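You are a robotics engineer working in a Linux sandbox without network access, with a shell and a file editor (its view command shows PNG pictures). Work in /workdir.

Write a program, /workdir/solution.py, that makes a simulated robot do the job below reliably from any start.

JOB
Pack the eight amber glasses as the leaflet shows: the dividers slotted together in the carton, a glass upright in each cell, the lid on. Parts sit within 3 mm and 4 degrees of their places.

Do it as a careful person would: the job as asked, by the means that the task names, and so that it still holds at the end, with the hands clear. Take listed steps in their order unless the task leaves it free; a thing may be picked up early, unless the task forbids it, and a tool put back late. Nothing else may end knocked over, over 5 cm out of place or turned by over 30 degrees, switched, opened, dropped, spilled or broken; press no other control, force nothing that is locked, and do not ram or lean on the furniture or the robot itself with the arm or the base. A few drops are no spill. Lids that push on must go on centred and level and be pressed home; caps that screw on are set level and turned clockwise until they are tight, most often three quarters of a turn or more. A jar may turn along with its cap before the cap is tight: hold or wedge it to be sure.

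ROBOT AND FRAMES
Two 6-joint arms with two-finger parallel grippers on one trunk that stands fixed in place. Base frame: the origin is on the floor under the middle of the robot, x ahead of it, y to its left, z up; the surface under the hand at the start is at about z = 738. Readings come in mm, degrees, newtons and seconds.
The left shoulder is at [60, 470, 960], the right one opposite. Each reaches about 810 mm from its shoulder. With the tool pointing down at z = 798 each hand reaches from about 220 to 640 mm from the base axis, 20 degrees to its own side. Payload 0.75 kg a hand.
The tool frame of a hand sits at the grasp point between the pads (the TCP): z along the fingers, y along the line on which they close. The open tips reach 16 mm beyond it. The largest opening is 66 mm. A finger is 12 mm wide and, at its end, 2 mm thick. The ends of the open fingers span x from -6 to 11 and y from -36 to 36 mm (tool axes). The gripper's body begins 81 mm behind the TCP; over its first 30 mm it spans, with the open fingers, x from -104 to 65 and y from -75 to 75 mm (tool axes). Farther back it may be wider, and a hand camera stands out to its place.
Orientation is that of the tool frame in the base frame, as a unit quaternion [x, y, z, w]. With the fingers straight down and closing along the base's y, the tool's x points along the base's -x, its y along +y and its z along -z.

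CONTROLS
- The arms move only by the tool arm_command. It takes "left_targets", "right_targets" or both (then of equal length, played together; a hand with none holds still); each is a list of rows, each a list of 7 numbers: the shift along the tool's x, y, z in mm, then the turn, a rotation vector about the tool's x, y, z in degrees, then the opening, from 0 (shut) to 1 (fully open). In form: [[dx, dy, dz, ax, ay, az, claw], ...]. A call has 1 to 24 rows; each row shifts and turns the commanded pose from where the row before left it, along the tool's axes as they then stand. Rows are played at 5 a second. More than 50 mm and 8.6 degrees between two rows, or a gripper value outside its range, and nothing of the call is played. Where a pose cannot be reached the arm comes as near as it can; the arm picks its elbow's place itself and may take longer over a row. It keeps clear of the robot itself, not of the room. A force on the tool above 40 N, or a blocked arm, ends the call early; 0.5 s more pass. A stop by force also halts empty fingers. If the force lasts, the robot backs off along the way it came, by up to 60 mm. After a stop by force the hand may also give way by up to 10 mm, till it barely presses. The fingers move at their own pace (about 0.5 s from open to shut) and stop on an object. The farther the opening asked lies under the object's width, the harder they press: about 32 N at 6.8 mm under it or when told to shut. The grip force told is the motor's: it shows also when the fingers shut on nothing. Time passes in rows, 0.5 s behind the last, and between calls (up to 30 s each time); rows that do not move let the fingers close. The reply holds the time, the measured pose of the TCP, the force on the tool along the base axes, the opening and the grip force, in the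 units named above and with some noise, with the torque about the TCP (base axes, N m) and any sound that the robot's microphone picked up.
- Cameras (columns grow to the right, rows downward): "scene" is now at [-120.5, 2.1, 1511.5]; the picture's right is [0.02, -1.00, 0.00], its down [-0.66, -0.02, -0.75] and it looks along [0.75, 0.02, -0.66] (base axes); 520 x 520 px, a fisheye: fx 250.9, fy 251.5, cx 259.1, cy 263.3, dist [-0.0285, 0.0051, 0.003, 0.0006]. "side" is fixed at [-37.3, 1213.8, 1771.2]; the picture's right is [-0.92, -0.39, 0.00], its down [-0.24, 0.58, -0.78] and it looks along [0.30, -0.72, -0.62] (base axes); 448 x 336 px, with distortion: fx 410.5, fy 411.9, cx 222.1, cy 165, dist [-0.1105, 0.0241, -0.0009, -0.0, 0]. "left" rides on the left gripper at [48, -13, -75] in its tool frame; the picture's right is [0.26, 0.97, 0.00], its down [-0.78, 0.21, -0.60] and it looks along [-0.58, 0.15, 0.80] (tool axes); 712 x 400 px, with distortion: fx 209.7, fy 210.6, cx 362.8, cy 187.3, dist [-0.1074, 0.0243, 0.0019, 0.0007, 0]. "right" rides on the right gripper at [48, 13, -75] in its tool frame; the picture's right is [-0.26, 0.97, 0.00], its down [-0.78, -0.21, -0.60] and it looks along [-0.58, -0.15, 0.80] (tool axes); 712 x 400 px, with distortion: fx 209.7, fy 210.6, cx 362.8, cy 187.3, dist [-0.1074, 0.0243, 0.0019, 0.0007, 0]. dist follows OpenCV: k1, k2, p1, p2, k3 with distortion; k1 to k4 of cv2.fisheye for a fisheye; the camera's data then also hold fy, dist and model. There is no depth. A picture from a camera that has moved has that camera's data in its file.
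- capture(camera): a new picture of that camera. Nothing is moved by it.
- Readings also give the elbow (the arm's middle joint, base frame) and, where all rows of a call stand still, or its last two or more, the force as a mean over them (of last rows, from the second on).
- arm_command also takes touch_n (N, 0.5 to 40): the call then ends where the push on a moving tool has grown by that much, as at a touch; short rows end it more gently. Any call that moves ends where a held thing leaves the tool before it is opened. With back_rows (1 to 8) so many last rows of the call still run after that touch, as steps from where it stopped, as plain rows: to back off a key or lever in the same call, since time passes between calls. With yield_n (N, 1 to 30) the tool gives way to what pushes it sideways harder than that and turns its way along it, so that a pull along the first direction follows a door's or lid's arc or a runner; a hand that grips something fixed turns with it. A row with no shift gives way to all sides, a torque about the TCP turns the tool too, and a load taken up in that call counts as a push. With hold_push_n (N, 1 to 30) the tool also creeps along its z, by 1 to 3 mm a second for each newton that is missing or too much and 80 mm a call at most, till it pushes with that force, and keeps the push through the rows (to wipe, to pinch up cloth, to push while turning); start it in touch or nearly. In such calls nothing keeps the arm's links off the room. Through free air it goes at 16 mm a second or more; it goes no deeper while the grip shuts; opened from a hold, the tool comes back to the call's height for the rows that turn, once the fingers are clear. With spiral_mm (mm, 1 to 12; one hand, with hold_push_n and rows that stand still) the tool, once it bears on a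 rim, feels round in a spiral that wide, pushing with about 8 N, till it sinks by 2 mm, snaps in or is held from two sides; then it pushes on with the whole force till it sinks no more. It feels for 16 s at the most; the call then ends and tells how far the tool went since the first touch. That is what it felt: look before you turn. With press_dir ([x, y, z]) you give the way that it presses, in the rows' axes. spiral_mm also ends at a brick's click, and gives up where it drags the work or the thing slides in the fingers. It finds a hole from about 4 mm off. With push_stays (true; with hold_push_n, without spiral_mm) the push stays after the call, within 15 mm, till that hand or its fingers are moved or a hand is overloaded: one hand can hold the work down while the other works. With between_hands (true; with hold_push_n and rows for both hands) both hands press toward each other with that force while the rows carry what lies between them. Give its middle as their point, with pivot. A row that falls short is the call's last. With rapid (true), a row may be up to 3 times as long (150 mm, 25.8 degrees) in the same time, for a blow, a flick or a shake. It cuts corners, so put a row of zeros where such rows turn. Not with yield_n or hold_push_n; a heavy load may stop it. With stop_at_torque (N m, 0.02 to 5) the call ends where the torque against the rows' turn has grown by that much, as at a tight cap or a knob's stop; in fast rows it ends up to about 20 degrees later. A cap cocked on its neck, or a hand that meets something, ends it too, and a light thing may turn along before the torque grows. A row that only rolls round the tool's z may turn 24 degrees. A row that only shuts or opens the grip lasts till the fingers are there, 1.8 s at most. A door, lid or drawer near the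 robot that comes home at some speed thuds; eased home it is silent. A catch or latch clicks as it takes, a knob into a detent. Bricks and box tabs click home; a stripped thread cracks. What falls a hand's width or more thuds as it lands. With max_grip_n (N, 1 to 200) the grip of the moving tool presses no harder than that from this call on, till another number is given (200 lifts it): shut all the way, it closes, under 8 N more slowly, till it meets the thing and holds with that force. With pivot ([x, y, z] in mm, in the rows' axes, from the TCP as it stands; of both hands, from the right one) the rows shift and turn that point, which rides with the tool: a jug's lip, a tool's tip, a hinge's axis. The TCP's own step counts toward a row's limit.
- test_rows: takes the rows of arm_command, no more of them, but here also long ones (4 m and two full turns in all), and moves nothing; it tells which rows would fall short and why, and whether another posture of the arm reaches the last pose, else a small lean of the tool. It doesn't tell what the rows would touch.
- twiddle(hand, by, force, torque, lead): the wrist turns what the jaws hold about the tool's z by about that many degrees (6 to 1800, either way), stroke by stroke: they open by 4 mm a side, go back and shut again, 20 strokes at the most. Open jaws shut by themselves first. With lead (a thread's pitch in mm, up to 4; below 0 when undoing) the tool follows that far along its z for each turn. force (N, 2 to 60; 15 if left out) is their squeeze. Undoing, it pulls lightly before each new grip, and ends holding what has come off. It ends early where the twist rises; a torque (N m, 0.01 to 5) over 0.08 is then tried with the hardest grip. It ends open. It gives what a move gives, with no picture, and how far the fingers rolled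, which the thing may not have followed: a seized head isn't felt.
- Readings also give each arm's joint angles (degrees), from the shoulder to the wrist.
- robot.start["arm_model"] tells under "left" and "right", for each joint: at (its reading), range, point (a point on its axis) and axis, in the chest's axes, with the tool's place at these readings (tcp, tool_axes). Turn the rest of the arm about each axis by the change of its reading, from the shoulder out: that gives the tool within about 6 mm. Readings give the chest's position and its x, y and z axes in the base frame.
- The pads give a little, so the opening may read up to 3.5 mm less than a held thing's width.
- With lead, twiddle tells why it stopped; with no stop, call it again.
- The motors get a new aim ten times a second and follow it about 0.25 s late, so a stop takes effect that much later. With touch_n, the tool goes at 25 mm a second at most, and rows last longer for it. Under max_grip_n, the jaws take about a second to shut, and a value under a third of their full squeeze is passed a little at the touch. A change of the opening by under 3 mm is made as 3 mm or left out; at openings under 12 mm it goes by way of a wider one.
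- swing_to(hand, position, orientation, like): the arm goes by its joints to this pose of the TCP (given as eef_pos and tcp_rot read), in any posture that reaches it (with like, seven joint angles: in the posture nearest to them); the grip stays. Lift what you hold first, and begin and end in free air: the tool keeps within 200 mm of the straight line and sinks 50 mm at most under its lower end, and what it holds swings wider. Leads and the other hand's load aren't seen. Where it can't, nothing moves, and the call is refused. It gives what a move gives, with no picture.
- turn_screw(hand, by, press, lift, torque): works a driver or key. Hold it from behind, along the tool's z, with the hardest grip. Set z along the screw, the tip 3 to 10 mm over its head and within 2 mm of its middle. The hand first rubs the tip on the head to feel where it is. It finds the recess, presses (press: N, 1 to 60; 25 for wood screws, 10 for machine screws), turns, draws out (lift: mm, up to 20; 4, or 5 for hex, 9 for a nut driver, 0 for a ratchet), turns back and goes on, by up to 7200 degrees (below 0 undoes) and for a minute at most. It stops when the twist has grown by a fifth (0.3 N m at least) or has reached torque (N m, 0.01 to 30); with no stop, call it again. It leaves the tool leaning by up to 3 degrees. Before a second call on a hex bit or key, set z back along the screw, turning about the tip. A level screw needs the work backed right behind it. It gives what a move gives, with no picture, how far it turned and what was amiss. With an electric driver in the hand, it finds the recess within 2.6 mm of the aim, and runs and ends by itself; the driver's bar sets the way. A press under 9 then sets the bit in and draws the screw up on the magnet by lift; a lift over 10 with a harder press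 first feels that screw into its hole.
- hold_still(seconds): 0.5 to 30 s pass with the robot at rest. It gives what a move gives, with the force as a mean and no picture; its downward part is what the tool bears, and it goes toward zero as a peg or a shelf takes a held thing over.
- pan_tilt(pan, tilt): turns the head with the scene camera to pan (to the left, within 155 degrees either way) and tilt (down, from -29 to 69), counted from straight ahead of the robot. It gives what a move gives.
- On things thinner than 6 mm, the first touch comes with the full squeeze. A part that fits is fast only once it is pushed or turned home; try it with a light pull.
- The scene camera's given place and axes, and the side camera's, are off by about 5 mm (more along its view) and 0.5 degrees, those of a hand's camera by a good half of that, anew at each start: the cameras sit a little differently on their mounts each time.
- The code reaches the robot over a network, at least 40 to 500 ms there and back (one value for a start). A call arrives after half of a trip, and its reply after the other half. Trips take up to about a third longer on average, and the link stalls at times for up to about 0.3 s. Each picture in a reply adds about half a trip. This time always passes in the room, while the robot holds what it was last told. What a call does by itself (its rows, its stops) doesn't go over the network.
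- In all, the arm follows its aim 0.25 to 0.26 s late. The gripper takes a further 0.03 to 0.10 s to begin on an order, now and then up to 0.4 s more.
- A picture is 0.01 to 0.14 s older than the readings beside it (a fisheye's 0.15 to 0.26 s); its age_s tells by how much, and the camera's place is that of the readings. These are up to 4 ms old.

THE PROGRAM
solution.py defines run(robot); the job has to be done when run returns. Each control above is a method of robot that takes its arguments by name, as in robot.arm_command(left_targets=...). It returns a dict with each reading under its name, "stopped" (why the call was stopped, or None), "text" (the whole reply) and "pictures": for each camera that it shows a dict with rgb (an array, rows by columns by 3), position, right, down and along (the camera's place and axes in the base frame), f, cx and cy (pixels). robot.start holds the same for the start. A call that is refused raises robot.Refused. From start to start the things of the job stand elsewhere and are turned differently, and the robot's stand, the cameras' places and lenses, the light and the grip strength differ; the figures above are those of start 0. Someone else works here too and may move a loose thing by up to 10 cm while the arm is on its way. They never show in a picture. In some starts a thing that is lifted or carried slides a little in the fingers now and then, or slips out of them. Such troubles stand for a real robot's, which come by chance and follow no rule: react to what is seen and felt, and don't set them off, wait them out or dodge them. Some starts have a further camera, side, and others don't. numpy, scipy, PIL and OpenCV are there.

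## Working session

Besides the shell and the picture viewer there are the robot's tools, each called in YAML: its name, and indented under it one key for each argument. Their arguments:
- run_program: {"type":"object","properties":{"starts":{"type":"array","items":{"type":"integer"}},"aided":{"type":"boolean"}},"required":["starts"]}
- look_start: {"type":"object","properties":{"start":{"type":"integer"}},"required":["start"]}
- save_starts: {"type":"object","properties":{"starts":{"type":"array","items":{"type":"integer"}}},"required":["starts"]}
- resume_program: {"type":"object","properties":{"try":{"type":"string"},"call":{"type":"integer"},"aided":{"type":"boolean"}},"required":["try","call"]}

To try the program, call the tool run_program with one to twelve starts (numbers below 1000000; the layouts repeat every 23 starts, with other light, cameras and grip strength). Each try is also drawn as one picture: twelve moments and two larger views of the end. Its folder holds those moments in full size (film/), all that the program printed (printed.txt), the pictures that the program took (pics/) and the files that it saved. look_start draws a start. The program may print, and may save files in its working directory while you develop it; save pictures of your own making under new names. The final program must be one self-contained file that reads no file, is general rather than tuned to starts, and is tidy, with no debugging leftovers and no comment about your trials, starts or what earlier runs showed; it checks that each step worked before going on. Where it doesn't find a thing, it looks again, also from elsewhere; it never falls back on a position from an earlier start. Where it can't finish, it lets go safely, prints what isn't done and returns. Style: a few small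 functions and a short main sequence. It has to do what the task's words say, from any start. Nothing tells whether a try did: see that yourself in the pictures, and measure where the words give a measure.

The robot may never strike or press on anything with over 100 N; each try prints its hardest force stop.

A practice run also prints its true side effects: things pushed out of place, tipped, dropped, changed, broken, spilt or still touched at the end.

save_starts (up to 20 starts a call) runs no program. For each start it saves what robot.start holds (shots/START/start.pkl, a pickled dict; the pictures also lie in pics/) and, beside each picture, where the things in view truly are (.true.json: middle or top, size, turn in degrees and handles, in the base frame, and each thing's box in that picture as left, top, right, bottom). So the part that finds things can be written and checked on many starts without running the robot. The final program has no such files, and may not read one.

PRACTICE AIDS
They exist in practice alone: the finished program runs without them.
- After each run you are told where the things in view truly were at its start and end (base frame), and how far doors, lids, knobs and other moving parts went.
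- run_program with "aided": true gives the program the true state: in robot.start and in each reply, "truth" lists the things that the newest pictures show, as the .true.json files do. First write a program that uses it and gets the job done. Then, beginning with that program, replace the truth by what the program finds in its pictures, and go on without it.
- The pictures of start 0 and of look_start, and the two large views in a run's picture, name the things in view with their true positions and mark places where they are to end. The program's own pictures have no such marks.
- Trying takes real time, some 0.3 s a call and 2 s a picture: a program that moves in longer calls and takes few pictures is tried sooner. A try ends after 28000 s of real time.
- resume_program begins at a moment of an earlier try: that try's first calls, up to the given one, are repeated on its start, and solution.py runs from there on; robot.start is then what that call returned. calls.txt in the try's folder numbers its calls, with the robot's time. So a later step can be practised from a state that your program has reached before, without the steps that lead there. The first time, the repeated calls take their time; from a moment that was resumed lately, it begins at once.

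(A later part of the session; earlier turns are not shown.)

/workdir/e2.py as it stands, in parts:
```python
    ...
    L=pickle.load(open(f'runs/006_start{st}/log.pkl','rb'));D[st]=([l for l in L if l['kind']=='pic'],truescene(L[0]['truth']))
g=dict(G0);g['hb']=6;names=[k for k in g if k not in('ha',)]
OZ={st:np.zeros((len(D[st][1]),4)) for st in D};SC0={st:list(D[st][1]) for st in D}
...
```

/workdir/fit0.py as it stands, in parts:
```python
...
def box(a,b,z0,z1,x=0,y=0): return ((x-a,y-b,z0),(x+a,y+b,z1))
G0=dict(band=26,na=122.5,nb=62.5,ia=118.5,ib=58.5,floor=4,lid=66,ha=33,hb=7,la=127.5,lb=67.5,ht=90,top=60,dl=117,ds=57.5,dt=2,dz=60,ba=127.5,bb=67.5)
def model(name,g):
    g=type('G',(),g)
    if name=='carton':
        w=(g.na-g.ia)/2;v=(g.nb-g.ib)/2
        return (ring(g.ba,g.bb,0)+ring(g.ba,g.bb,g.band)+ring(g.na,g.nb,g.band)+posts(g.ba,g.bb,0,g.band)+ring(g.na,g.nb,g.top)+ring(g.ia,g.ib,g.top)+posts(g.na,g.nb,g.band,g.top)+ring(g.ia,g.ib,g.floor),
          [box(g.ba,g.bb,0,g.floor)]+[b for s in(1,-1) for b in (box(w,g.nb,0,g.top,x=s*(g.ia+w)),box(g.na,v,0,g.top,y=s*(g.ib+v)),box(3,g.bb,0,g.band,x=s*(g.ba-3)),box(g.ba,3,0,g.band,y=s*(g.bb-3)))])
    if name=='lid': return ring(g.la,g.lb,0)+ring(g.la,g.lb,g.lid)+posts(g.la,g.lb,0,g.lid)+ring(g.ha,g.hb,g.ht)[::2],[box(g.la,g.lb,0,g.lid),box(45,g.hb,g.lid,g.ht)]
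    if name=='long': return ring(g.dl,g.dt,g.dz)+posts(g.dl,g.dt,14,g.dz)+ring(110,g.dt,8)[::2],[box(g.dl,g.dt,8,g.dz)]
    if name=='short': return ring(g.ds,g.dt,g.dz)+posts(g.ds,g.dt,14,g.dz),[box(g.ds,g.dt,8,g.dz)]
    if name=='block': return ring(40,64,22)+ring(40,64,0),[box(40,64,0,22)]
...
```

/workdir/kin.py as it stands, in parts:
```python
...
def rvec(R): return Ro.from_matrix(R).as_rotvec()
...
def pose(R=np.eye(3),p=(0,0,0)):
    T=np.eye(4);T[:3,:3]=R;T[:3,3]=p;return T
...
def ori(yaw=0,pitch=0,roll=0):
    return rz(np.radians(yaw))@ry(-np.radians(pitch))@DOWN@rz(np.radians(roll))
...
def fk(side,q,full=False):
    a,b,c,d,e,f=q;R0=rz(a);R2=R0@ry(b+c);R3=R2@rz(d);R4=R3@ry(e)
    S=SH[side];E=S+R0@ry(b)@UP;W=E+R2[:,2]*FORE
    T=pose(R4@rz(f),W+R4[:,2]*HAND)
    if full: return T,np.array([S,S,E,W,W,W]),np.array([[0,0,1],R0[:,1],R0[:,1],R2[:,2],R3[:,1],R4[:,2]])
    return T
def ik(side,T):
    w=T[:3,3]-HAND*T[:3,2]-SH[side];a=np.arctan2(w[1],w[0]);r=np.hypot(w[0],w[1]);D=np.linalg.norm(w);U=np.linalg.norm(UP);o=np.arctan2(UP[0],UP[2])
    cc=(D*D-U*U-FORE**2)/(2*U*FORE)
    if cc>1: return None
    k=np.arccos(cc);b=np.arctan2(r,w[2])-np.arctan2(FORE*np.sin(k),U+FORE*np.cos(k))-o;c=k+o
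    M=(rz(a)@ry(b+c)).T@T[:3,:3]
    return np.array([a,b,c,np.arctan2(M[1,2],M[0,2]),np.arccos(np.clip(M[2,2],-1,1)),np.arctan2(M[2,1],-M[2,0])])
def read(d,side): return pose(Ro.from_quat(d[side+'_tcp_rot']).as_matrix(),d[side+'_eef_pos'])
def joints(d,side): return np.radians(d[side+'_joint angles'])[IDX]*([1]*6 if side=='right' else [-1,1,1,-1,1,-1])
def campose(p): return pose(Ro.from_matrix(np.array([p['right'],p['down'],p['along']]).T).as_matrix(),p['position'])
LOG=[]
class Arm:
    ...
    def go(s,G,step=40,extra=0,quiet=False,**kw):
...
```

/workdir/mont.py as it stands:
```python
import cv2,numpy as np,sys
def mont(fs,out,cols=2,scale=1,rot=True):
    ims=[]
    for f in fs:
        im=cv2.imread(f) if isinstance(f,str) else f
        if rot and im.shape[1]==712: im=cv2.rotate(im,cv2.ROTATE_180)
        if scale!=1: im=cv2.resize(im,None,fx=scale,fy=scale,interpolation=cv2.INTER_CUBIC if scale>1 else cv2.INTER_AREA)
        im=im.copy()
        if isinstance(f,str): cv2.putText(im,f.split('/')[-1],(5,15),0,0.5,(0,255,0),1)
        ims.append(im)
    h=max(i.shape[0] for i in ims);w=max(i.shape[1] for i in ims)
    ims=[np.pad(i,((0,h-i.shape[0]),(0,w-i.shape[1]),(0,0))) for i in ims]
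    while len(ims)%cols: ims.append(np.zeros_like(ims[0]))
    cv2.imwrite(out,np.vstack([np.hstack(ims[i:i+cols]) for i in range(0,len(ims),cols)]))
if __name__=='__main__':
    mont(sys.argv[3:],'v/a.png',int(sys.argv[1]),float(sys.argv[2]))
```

View /workdir/v/a.png

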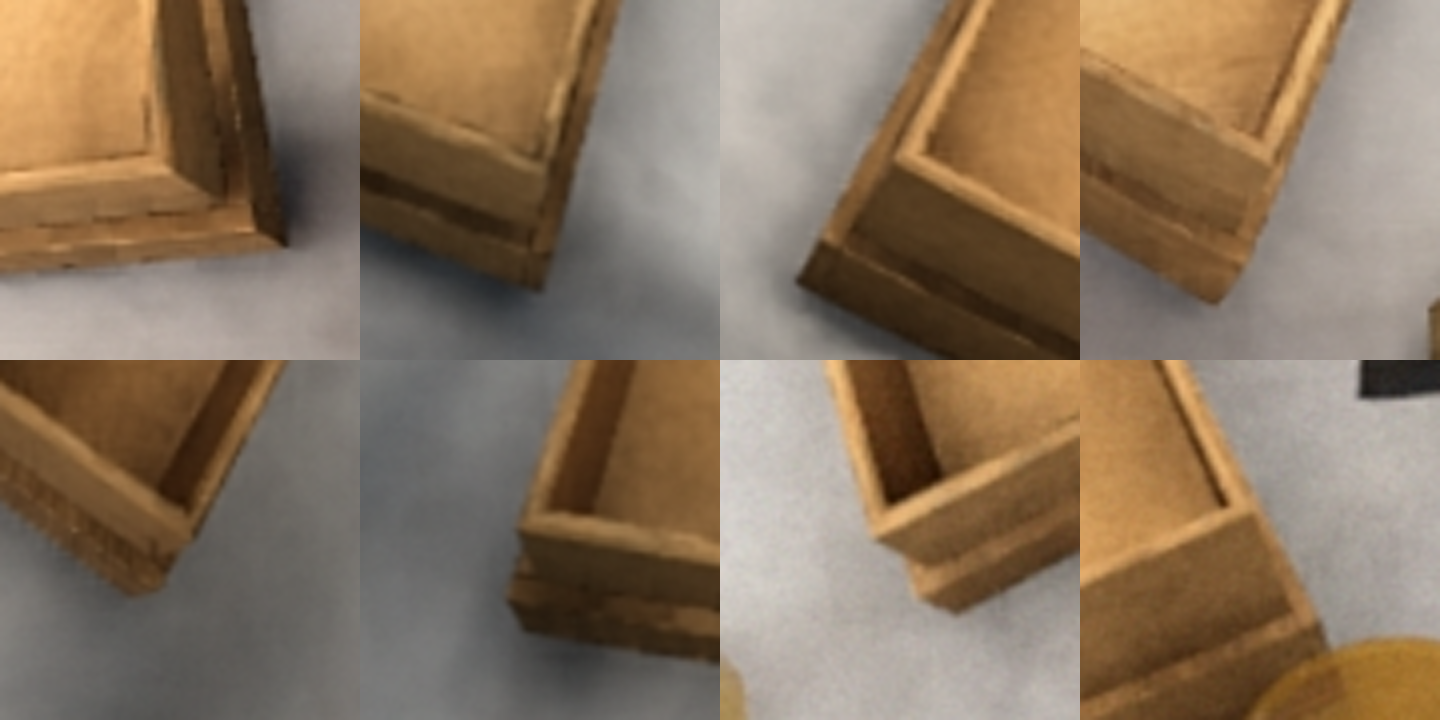

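```bash
cd /workdir; sed -i 's/ring(g.na,g.nb,g.top)+ring(g.ia,g.ib,g.top)+posts(g.na,g.nb,g.band,g.top)/ring(g.na,g.nb,g.to)+ring(g.ia,g.ib,g.top)+posts(g.na,g.nb,g.band,g.to)/; s/box(w,g.nb,0,g.top,x=s\*(g.ia+w)),box(g.na,v,0,g.top,y=s\*(g.ib+v))/box(w,g.nb,0,g.to,x=s*(g.ia+w)),box(g.na,v,0,g.to,y=s*(g.ib+v)),box(.6,g.ib,0,g.top,x=s*(g.ia+.6)),box(g.ia,.6,0,g.top,y=s*(g.ib+.6))/; s/G0=dict(band=26,/G0=dict(to=57,band=27,/; s/lid=66,ha=33,hb=7/lid=63.5,ha=30,hb=8.5/; s/ht=90/ht=89/' fit0.py; sed -i "s/g\['hb'\]=6;//" e2.py; export OPENBLAS_NUM_THREADS=1; python3 e2.py | sed -n 5p
cat > e3.py <<'E'
from fit0 import *
OUT,g,SC=pickle.load(open('f2.pkl','rb'))
def grav(side,q):
    T,P,A=fk(side,q,True)
    M=[(0.8,P[1]+.65*(P[2]-P[1]),2),(.75,P[2]+.65*(P[3]-P[2]),3),(.75,P[3]+85*T[:3,2]-8*T[:3,0],6)]
    return np.array([sum(m*9.81e-3*np.cross(c-P[j],[0,0,-1])@A[j] for m,c,n in M if j<n) for j in range(6)])
for st in OUT:
    L=pickle.load(open(f'runs/006_start{st}/log.pkl','rb'));P=[l for l in L if l['kind']=='pic']
    CM=[L[i-1]['cmd'] for i,l in enumerate(L) if l['kind']=='pic']
    for side in('right','left'):
        rows=[]
        for l,f,cm in zip(P,OUT[st],CM):
            if l['side']!=side: continue
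            C0=campose(l['pic']);q=joints(l['rep'],side);T,Pj,A=fk(side,q,True);c=C0[:3,3]
            e=np.r_[f['C'][:3,3]-c,rvec(f['C'][:3,:3]@C0[:3,:3].T)]
            J=np.vstack([np.cross(A,c-Pj).T,A.T]);R=T[:3,:3];Z=np.zeros((3,3))
            Mo=np.block([[R,Z],[Z,R/57.3]]);B=np.block([[np.eye(3),np.cross(np.eye(3),c-SH[side]).T/57.3],[Z,np.eye(3)/57.3]]);J=J/57.3
            dq=np.degrees(q-ik(side,cm))
            W=np.linalg.cholesky(np.linalg.inv(np.linalg.inv(f['H']*.1+np.diag([.01]*3+[100]*3))+np.diag([.3**2]*3+[.002**2]*3))).T
            rows.append((e,W,dict(off=J,mount=Mo,grav=(J*grav(side,q))[:,1:],base=B,lash=J*np.tanh(dq/.1),gain=J*q,sin=np.c_[J*np.sin(q),J*np.cos(q)],sin2=np.c_[J*np.sin(2*q),J*np.cos(2*q)],gs=(J*np.tanh(grav(side,q)/.03))[:,3:])))
        print('==',st,side)
        for use in (['off','mount'],['off','mount','grav'],['off','mount','grav','gs'],['off','mount','grav','lash'],['off','mount','grav','base'],['off','mount','grav','sin'],['off','mount','grav','sin2']):
            A=np.vstack([W@np.hstack([d[u] for u in use]) for e,W,d in rows]);b=np.concatenate([W@e for e,W,d in rows])
            x=np.linalg.solve(A.T@A+np.eye(A.shape[1])/9,A.T@b)
            r=np.array([e-np.hstack([d[u] for u in use])@x for e,W,d in rows])
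            print(use[-1],np.std(b-A@x).round(2),r.std(0)*[1,1,1,57.3,57.3,57.3],x if use[-1] in('gs',) else '')
E
python3 e3.py | head -34
```

```text
{'to': 57.44, 'band': 26.7, 'na': 122.7, 'nb': 62.13, 'ia': 119.36, 'ib': 59.0, 'floor': 4.97, 'lid': 63.48, 'hb': 8.69, 'la': 127.49, 'lb': 67.1, 'ht': 88.69, 'top': 59.72, 'dl': 117.16, 'ds': 57.34, 'dt': 2.12, 'dz': 59.82, 'ba': 127.49, 'bb': 67.28}
== 13 right
mount 1.2 [1.08 1.14 1.52 0.22 0.23 0.12] 
grav 0.78 [0.99 1.2  1.08 0.2  0.29 0.09] 
gs 0.78 [0.99 1.22 1.07 0.2  0.29 0.09] [-0.02  1.35 -0.83 -1.    2.01  0.9   2.55  2.08  0.45 -0.3   0.14  0.51 -0.12 -0.08  0.05  0.06  0.23 -0.04  0.06 -0.03]
lash 0.76 [1.03 1.19 1.07 0.22 0.31 0.09] 
base 0.37 [0.66 0.54 0.8  0.1  0.18 0.07] 
sin 0.72 [0.97 1.05 1.05 0.2  0.3  0.12] 
sin2 0.73 [0.96 1.06 1.06 0.2  0.3  0.12] 
== 13 left
mount 0.66 [1.72 1.15 1.74 0.15 0.37 0.09] 
grav 0.62 [1.81 1.13 1.62 0.13 0.39 0.1 ] 
gs 0.61 [1.74 1.14 1.61 0.14 0.37 0.1 ] [-0.01 -0.47  1.17 -0.01 -0.77  1.68  1.9   0.94 -4.28 -0.36 -0.3   0.4   0.05 -0.24 -0.04 -0.33  0.01  0.01  0.19 -0.14]
lash 0.6 [1.75 1.12 1.56 0.14 0.39 0.09] 
base 0.55 [1.63 1.16 1.38 0.15 0.36 0.09] 
sin 0.55 [1.55 0.97 1.54 0.14 0.36 0.12] 
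sin2 0.56 [1.57 0.98 1.54 0.15 0.36 0.12] 
== 18 right
mount 1.06 [0.9  1.21 1.3  0.31 0.17 0.12] 
grav 0.99 [0.83 1.23 1.32 0.3  0.17 0.08] 
gs 0.98 [0.82 1.19 1.32 0.29 0.17 0.08] [-0.06  0.77 -0.1  -1.01  1.64 -0.87 -0.48  0.52 -4.38  0.11 -0.16 -0.77 -0.03 -0.17 -1.43  0.12 -0.03  0.1  -0.06  0.04]
lash 0.94 [0.85 1.2  1.26 0.28 0.17 0.09] 
base 0.46 [0.87 0.86 0.99 0.17 0.2  0.07] 
sin 0.86 [0.9  1.27 1.33 0.31 0.2  0.11] 
sin2 0.86 [0.91 1.29 1.33 0.31 0.2  0.11] 
== 18 left
mount 0.64 [1.03 0.64 0.73 0.15 0.18 0.11] 
grav 0.56 [1.04 0.63 0.74 0.13 0.17 0.11] 
gs 0.55 [1.03 0.63 0.73 0.13 0.17 0.11] [ 0.99 -1.44  1.22 -2.92  0.64 -2.51  1.71 -3.58 -4.02  0.16 -0.19  0.16  0.05 -0.02  0.19 -0.29 -0.03 -0.04 -1.08  0.05]
lash 0.54 [1.02 0.62 0.75 0.13 0.16 0.11] 
base 0.49 [1.03 0.69 0.76 0.13 0.18 0.11] 
sin 0.45 [0.93 0.57 0.71 0.11 0.17 0.11] 
sin2 0.45 [0.93 0.58 0.71 0.11 0.18 0.12] 
== 2 right
mount 0.63 [1.15 0.92 1.2  0.16 0.24 0.11] 
```

```bash
cd /workdir; cat > solution.py <<'E'
import sys; sys.path.insert(0,'/workdir')
from kin import *
def run(robot):
    LOG.clear()
    a=Arm(robot,'right');Arm(robot,'left').go(pose(ori(0),[330,400,1020]),quiet=True);LOG.clear()
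    G=pose(ori(30,10),[420,-120,900]);a.go(G,quiet=True);q=ik('right',G)
    for i in range(4): a.go(G,quiet=True,extra=3)
    for d in [-.1]*32+[0]*3+[.1]*32+[0]*3+[3,0,0,-3,0,0,1.5,0,0,.5,.5,.5,-2,-.5,-.5,-.5]:
        q=q+np.radians(d)*np.array([1,1,-1,1,1,1]);a.go(fk('right',q),quiet=True)
    rng=np.random.default_rng(0)
    for i in range(60):
        p=[rng.uniform(300,560),rng.uniform(-400,-50),rng.uniform(880,960)]
        a.go(pose(ori(rng.uniform(0,50),rng.uniform(0,35),rng.uniform(-40,40)),p),quiet=True,extra=4)
    pickle.dump(LOG,open('log.pkl','wb'))
E
cat > e4.py <<'E'
from kin import *
import sys
from mont import mont
def best(d,side):
    q=joints(d,side);T,P,A=fk(side,q,True);M=read(d,side);J=np.vstack([np.cross(A,T[:3,3]-P).T/.15,A.T/.0007])
    e=np.r_[(M[:3,3]-T[:3,3])/.15,rvec(M[:3,:3]@T[:3,:3].T)/.0007]
    return q+np.linalg.solve(J.T@J+np.eye(6)/.0006**2,J.T@e)
def plot(ys,w=700,h=190,lim=2,x=None):
    im=np.full((h,w,3),255,np.uint8)
    for v in np.arange(-lim,lim,.5): cv2.line(im,(0,int(h/2-v/lim*h/2)),(w,int(h/2-v/lim*h/2)),(210,210,210) if v else (0,0,0))
    for y,c in zip(ys,[(255,0,0),(0,0,255),(0,160,0)]):
        pts=np.c_[np.arange(len(y))*w/len(y),h/2-np.array(y)/lim*h/2].astype(int)
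        for p in pts: cv2.circle(im,tuple(p),2,c,-1)
    return im
if __name__=='__main__':
  ims=[]
  for r in sys.argv[1:]:
    L=pickle.load(open(r+'/log.pkl','rb'))
    qc=np.degrees([ik('right',l['cmd']) for l in L]);qm=np.degrees([best(l['rep'],'right') for l in L]);e=qm-qc
    mv=np.diff(qm,axis=0,prepend=qm[:1])
    ims.append([plot([np.where(mv[:,j]>.04,e[:,j],9),np.where(mv[:,j]<-.04,e[:,j],9),np.where(abs(mv[:,j])<=.04,e[:,j],9)]) for j in range(6)])
  mont([i for r in zip(*ims) for i in r],'v/a.png',len(ims),rot=False)
E
```

```text
(no output)
```

run_program:
  starts: [13,10]

```text
start 13: the program ran to its end; ended at 240 s after 152 calls; force stops 0; side effects: none; picture: runs/007_start13/film.png
truly, at the start (base frame, mm): glassware carton middle [492.0, 13.0, 774.0], turned -91.0 degrees; long divider middle [435.0, -274.0, 778.0], turned 14.0 degrees; short divider middle [412.0, -181.0, 778.0], turned 14.0 degrees; short divider middle [420.0, -212.0, 778.0], turned 14.0 degrees; short divider middle [428.0, -243.0, 778.0], turned 14.0 degrees; amber glass middle [652.0, -151.0, 785.0], turned -131.0 degrees; amber glass middle [612.0, 55.0, 785.0], turned 27.0 degrees; amber glass middle [375.0, 334.0, 785.0], turned -11.0 degrees; amber glass middle [335.0, 60.0, 785.0], turned 163.0 degrees; amber glass middle [434.0, 210.0, 785.0], turned -99.0 degrees; amber glass middle [584.0, 342.0, 785.0], turned 64.0 degrees; amber glass middle [486.0, 440.0, 785.0], turned 27.0 degrees; amber glass middle [292.0, 217.0, 785.0], turned -55.0 degrees; carton lid middle [527.0, -467.0, 789.0], turned 66.0 degrees; slotted block middle [424.0, -228.0, 755.0], turned 14.0 degrees; arrow block middle [450.0, 513.0, 773.0], turned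 -86.0 degrees
truly, at the end (base frame, mm): glassware carton middle [492.0, 13.0, 774.0], turned -91.0 degrees; long divider middle [435.0, -274.0, 778.0], turned 14.0 degrees; short divider middle [412.0, -181.0, 778.0], turned 14.0 degrees; short divider middle [420.0, -212.0, 778.0], turned 14.0 degrees; short divider middle [428.0, -243.0, 778.0], turned 14.0 degrees; amber glass middle [652.0, -151.0, 785.0], turned -131.0 degrees; amber glass middle [612.0, 55.0, 785.0], turned 27.0 degrees; amber glass middle [375.0, 334.0, 785.0], turned -11.0 degrees; amber glass middle [335.0, 60.0, 785.0], turned 163.0 degrees; amber glass middle [434.0, 210.0, 785.0], turned -99.0 degrees; amber glass middle [584.0, 342.0, 785.0], turned 64.0 degrees; amber glass middle [486.0, 440.0, 785.0], turned 27.0 degrees; amber glass middle [292.0, 217.0, 785.0], turned -55.0 degrees; carton lid middle [527.0, -467.0, 789.0], turned 66.0 degrees; slotted block middle [424.0, -228.0, 755.0], turned 14.0 degrees; arrow block middle [450.0, 513.0, 773.0], turned -86.0 degrees

start 10: the program ran to its end; ended at 285 s after 152 calls; force stops 0; side effects: none; picture: runs/007_start10/film.png
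truly, at the start (base frame, mm): glassware carton middle [431.0, -88.0, 768.0], turned -8.0 degrees; long divider middle [525.0, -335.0, 772.0], turned 4.0 degrees; short divider middle [519.0, -239.0, 772.0], turned 4.0 degrees; short divider middle [521.0, -271.0, 772.0], turned 4.0 degrees; short divider middle [523.0, -303.0, 772.0], turned 4.0 degrees; amber glass middle [638.0, 45.0, 778.0], turned -18.0 degrees; amber glass middle [567.0, 139.0, 778.0], turned -140.0 degrees; amber glass middle [467.0, 160.0, 778.0], turned -82.0 degrees; amber glass middle [493.0, 84.0, 778.0], turned 128.0 degrees; amber glass middle [583.0, 239.0, 778.0], turned 19.0 degrees; amber glass middle [655.0, 166.0, 778.0], turned 133.0 degrees; amber glass middle [644.0, -95.0, 778.0], turned 95.0 degrees; amber glass middle [406.0, 313.0, 778.0], turned -14.0 degrees; carton lid middle [619.0, -503.0, 783.0], turned -158.0 degrees; arrow block middle [477.0, 426.0, 767.0], turned -85.0 degrees; letter u block middle [587.0, 427.0, 767.0], turned -94.0 degrees
truly, at the end (base frame, mm): glassware carton middle [431.0, -88.0, 768.0], turned -8.0 degrees; long divider middle [525.0, -335.0, 772.0], turned 4.0 degrees; short divider middle [519.0, -239.0, 772.0], turned 4.0 degrees; short divider middle [521.0, -271.0, 772.0], turned 4.0 degrees; short divider middle [523.0, -303.0, 772.0], turned 4.0 degrees; amber glass middle [638.0, 45.0, 778.0], turned -18.0 degrees; amber glass middle [567.0, 139.0, 778.0], turned -140.0 degrees; amber glass middle [467.0, 160.0, 778.0], turned -82.0 degrees; amber glass middle [493.0, 84.0, 778.0], turned 128.0 degrees; amber glass middle [583.0, 239.0, 778.0], turned 19.0 degrees; amber glass middle [655.0, 166.0, 778.0], turned 133.0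 degrees; amber glass middle [644.0, -95.0, 778.0], turned 95.0 degrees; amber glass middle [406.0, 313.0, 778.0], turned -14.0 degrees; carton lid middle [619.0, -503.0, 783.0], turned -158.0 degrees; slotted block middle [522.0, -287.0, 749.0], turned 4.0 degrees; arrow block middle [477.0, 426.0, 767.0], turned -85.0 degrees
```

```bash
cd /workdir; python3 e4.py runs/007_start13 runs/007_start10
```

```text
(no output)
```

View /workdir/v/a.png

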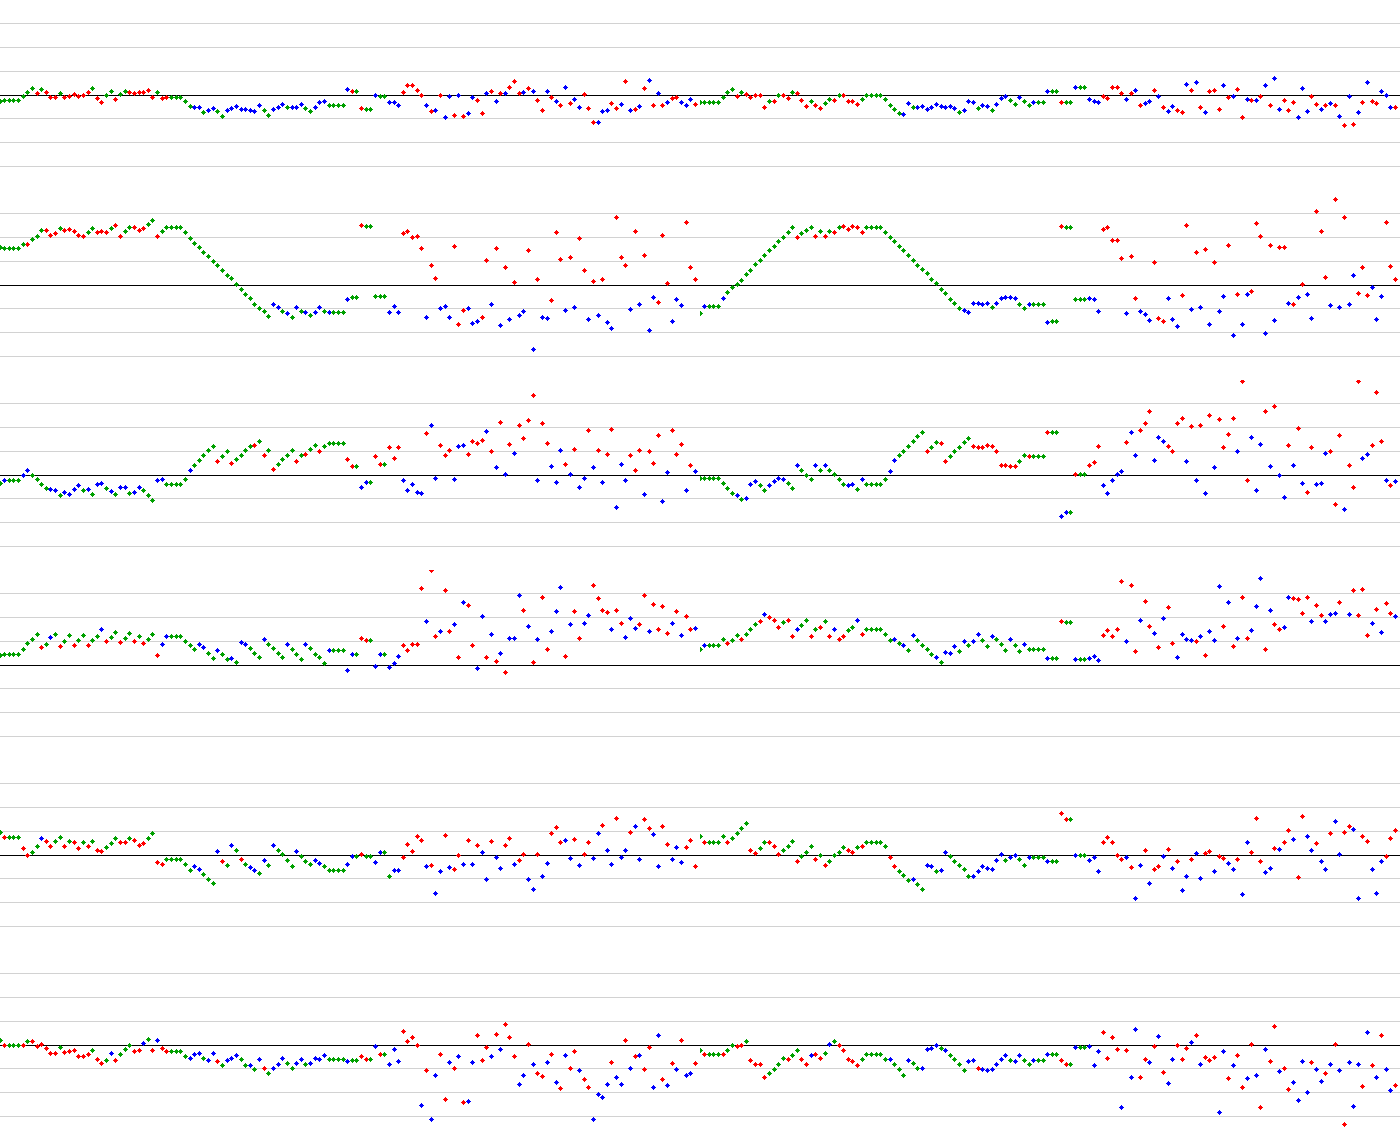

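```bash
cd /workdir; python3 - <<'E'
from e4 import *
L=pickle.load(open('runs/007_start13/log.pkl','rb'))
qm=np.degrees([best(l['rep'],'right') for l in L]);mv=np.diff(qm,axis=0,prepend=qm[:1])
for i in list(range(10,26))+list(range(58,92)):
    l=L[i];M=read(l['rep'],'right');G=l['cmd']
    print(i,mv[i],(M[:3,3]-G[:3,3]).round(1),np.degrees(rvec(M[:3,:3]@G[:3,:3].T)).round(1),(G[:3,3]-L[i-1]['cmd'][:3,3]).round(1) if i==10 else '')
E
```

```text
10 [-0.18 -0.09  0.03 -0.02 -0.17 -0.19] [-1.8  0.7 -8.8] [-0.5  1.1 -0.1] [ 0.8 -0.9  0.4]
11 [-0.2  -0.21  0.08  0.04 -0.21 -0.2 ] [-1.   0.8 -7.7] [-0.3  1.1 -0.2] 
12 [-0.1  -0.06  0.08 -0.03  0.02 -0.1 ] [-1.4  0.7 -7.9] [-0.4  1.2 -0.2] 
13 [-0.01 -0.   -0.01 -0.36 -0.03  0.02] [-1.1  0.8 -8.2] [-0.5  1.  -0. ] 
14 [-0.18 -0.14  0.17  0.01 -0.28 -0.19] [-0.7  0.7 -8.3] [-0.3  1.  -0.1] 
15 [-0.09 -0.07  0.05  0.01 -0.   -0.1 ] [-1.1  1.  -8.2] [-0.3  1.1 -0.1] 
16 [-0.05 -0.15  0.21 -0.31 -0.12 -0.07] [-1.2  0.6 -8.5] [-0.5  1.  -0.1] 
17 [-0.15 -0.18  0.18  0.02 -0.21 -0.24] [-1.   0.7 -8.2] [-0.3  1.   0.1] 
18 [-0.07 -0.13 -0.   -0.    0.02 -0.09] [-1.4  1.2 -7.4] [-0.3  1.1  0. ] 
19 [-0.06 -0.02  0.12 -0.31 -0.18 -0.07] [-1.2  1.  -8.1] [-0.5  0.9  0.1] 
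20 [ 0.   -0.01 -0.   -0.    0.   -0.  ] [-1.9  2.  -8.4] [-0.4  1.1  0. ] 
21 [-0.32 -0.18  0.31 -0.01 -0.28 -0.3 ] [-1.   0.5 -8.7] [-0.4  1.1 -0. ] 
22 [-0.17 -0.08  0.12  0.04 -0.13 -0.19] [-1.   0.3 -9.2] [-0.2  1.2 -0.1] 
23 [ 0.03 -0.13 -0.01 -0.35 -0.02 -0.03] [-1.2  0.8 -8.4] [-0.4  0.9  0.1] 
24 [-0.02 -0.02  0.05 -0.02 -0.01  0.04] [-1.8  1.6 -8.8] [-0.4  1.  -0. ] 
25 [-0.26 -0.04  0.02  0.01 -0.01 -0.23] [-1.   0.8 -9.1] [-0.4  1.2 -0.1] 
58 [0. 0. 0. 0. 0. 0.] [ 0.7 -2.7  3. ] [ 0.4 -0.1 -0. ] 
59 [ 0.22  0.36 -0.49  0.02  0.52  0.2 ] [ 0.3 -1.9  2.8] [ 0.2  0.1 -0. ] 
60 [ 0.14  0.04  0.   -0.01  0.01  0.18] [ 0.4 -2.   2.8] [0.2 0.1 0. ] 
61 [0.17 0.01 0.01 0.02 0.   0.23] [-0.1 -1.7  3. ] [ 0.2 -0.1 -0. ] 
62 [ 0.04  0.05 -0.02  0.39 -0.03  0.01] [-0.3 -1.6  3.1] [ 0.5 -0.  -0.1] 
63 [ 0.1   0.02  0.   -0.01 -0.01 -0.02] [-0.  -1.9  3.3] [ 0.5 -0.2  0.1] 
64 [ 0.1   0.32 -0.33 -0.01  0.4   0.21] [ 0.3 -2.   2.5] [ 0.1 -0.  -0. ] 
65 [ 0.16  0.02  0.03 -0.01 -0.    0.18] [-0.2 -2.   2.5] [ 0.1 -0.2  0. ] 
66 [ 0.02  0.07 -0.07  0.43  0.01 -0.02] [-0.3 -2.   2.6] [ 0.5  0.  -0. ] 
67 [0.03 0.03 0.   0.   0.04 0.13] [ 0.2 -2.5  2.7] [ 0.4 -0.  -0.1] 
68 [ 0.19  0.17 -0.03 -0.01  0.17  0.2 ] [-0.6 -2.7  1.7] [ 0.2  0.  -0.1] 
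69 [ 0.2   0.2  -0.22  0.03  0.05  0.09] [-0.5 -1.7  1.4] [ 0.3 -0.1  0.1] 
70 [ 0.12  0.03  0.02 -0.03  0.04  0.17] [-0.6 -2.   1.5] [ 0.1 -0.2  0.1] 
71 [-0.    0.07 -0.04  0.39  0.    0.02] [-0.5 -1.9  1.5] [ 0.3 -0.  -0.1] 
72 [0. 0. 0. 0. 0. 0.] [-0.5 -1.9  1.5] [ 0.3 -0.  -0.1] 
73 [0. 0. 0. 0. 0. 0.] [-0.5 -1.9  1.5] [ 0.3 -0.  -0.1] 
74 [0. 0. 0. 0. 0. 0.] [-0.5 -1.9  1.5] [ 0.3 -0.  -0.1] 
75 [ 3.35  3.28 -3.35  2.58  3.14  2.96] [-0.9 -0.1  1. ] [ 0.  -0.2  0.5] 
76 [-0.04  0.03 -0.13  0.34  0.16  0.02] [-1.3  0.7  1.3] [0.2 0.  0.3] 
77 [0. 0. 0. 0. 0. 0.] [-1.3  0.7  1.3] [0.2 0.  0.3] 
78 [-3.37 -1.48  2.56 -2.66 -2.95 -2.92] [ 0.4 -0.7 -9.7] [-0.3  1.1 -0.2] 
79 [-0.01 -0.02  0.09 -0.05 -0.04 -0.07] [  0.2  -1.1 -10.1] [-0.4  1.  -0.2] 
80 [0. 0. 0. 0. 0. 0.] [  0.2  -1.1 -10.1] [-0.4  1.  -0.2] 
81 [ 1.78  0.02 -0.94  0.95  1.38  1.77] [-0.7 -1.  -0. ] [-0.1 -0.1  0. ] 
82 [-0.02 -0.   -0.17  0.25  0.2  -0.17] [-1.1 -0.6  0.8] [0.1 0.1 0.1] 
83 [0. 0. 0. 0. 0. 0.] [-1.1 -0.6  0.8] [0.1 0.1 0.1] 
84 [ 0.39  0.17 -0.14  0.23  0.    0.3 ] [ 0.5 -1.6  2.1] [ 0.3 -0.4  0.3] 
85 [ 0.5   0.63 -0.74  0.58  0.61  0.82] [ 0.6 -1.   2.1] [ 0.4 -0.4 -0.1] 
86 [ 0.42  0.37 -0.27  0.65  0.51  0.25] [ 0.4 -1.7  2.1] [ 0.3 -0.2  0.1] 
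87 [-1.72 -0.33  1.31 -1.76 -1.71 -1.37] [-1.7  0.7 -9. ] [-0.3  0.9 -0.4] 
88 [-0.36 -0.46  0.28 -0.61 -0.23 -0.7 ] [-2.1  1.7 -8.4] [-0.5  0.8 -0. ] 
89 [-0.5  -0.63  0.62 -0.39 -0.65 -0.43] [-2.3  1.9 -7.7] [-0.3  0.9 -0.1] 
90 [-0.59 -0.49  0.33 -0.5  -0.19 -0.67] [-2.   1.2 -7.1] [-0.4  1.  -0.1] 
91 [-17.13 -15.6   32.9  -21.87 -30.7   63.42] [-1.3  1.8 -5. ] [ 0.1  1.1 -0. ] 
```

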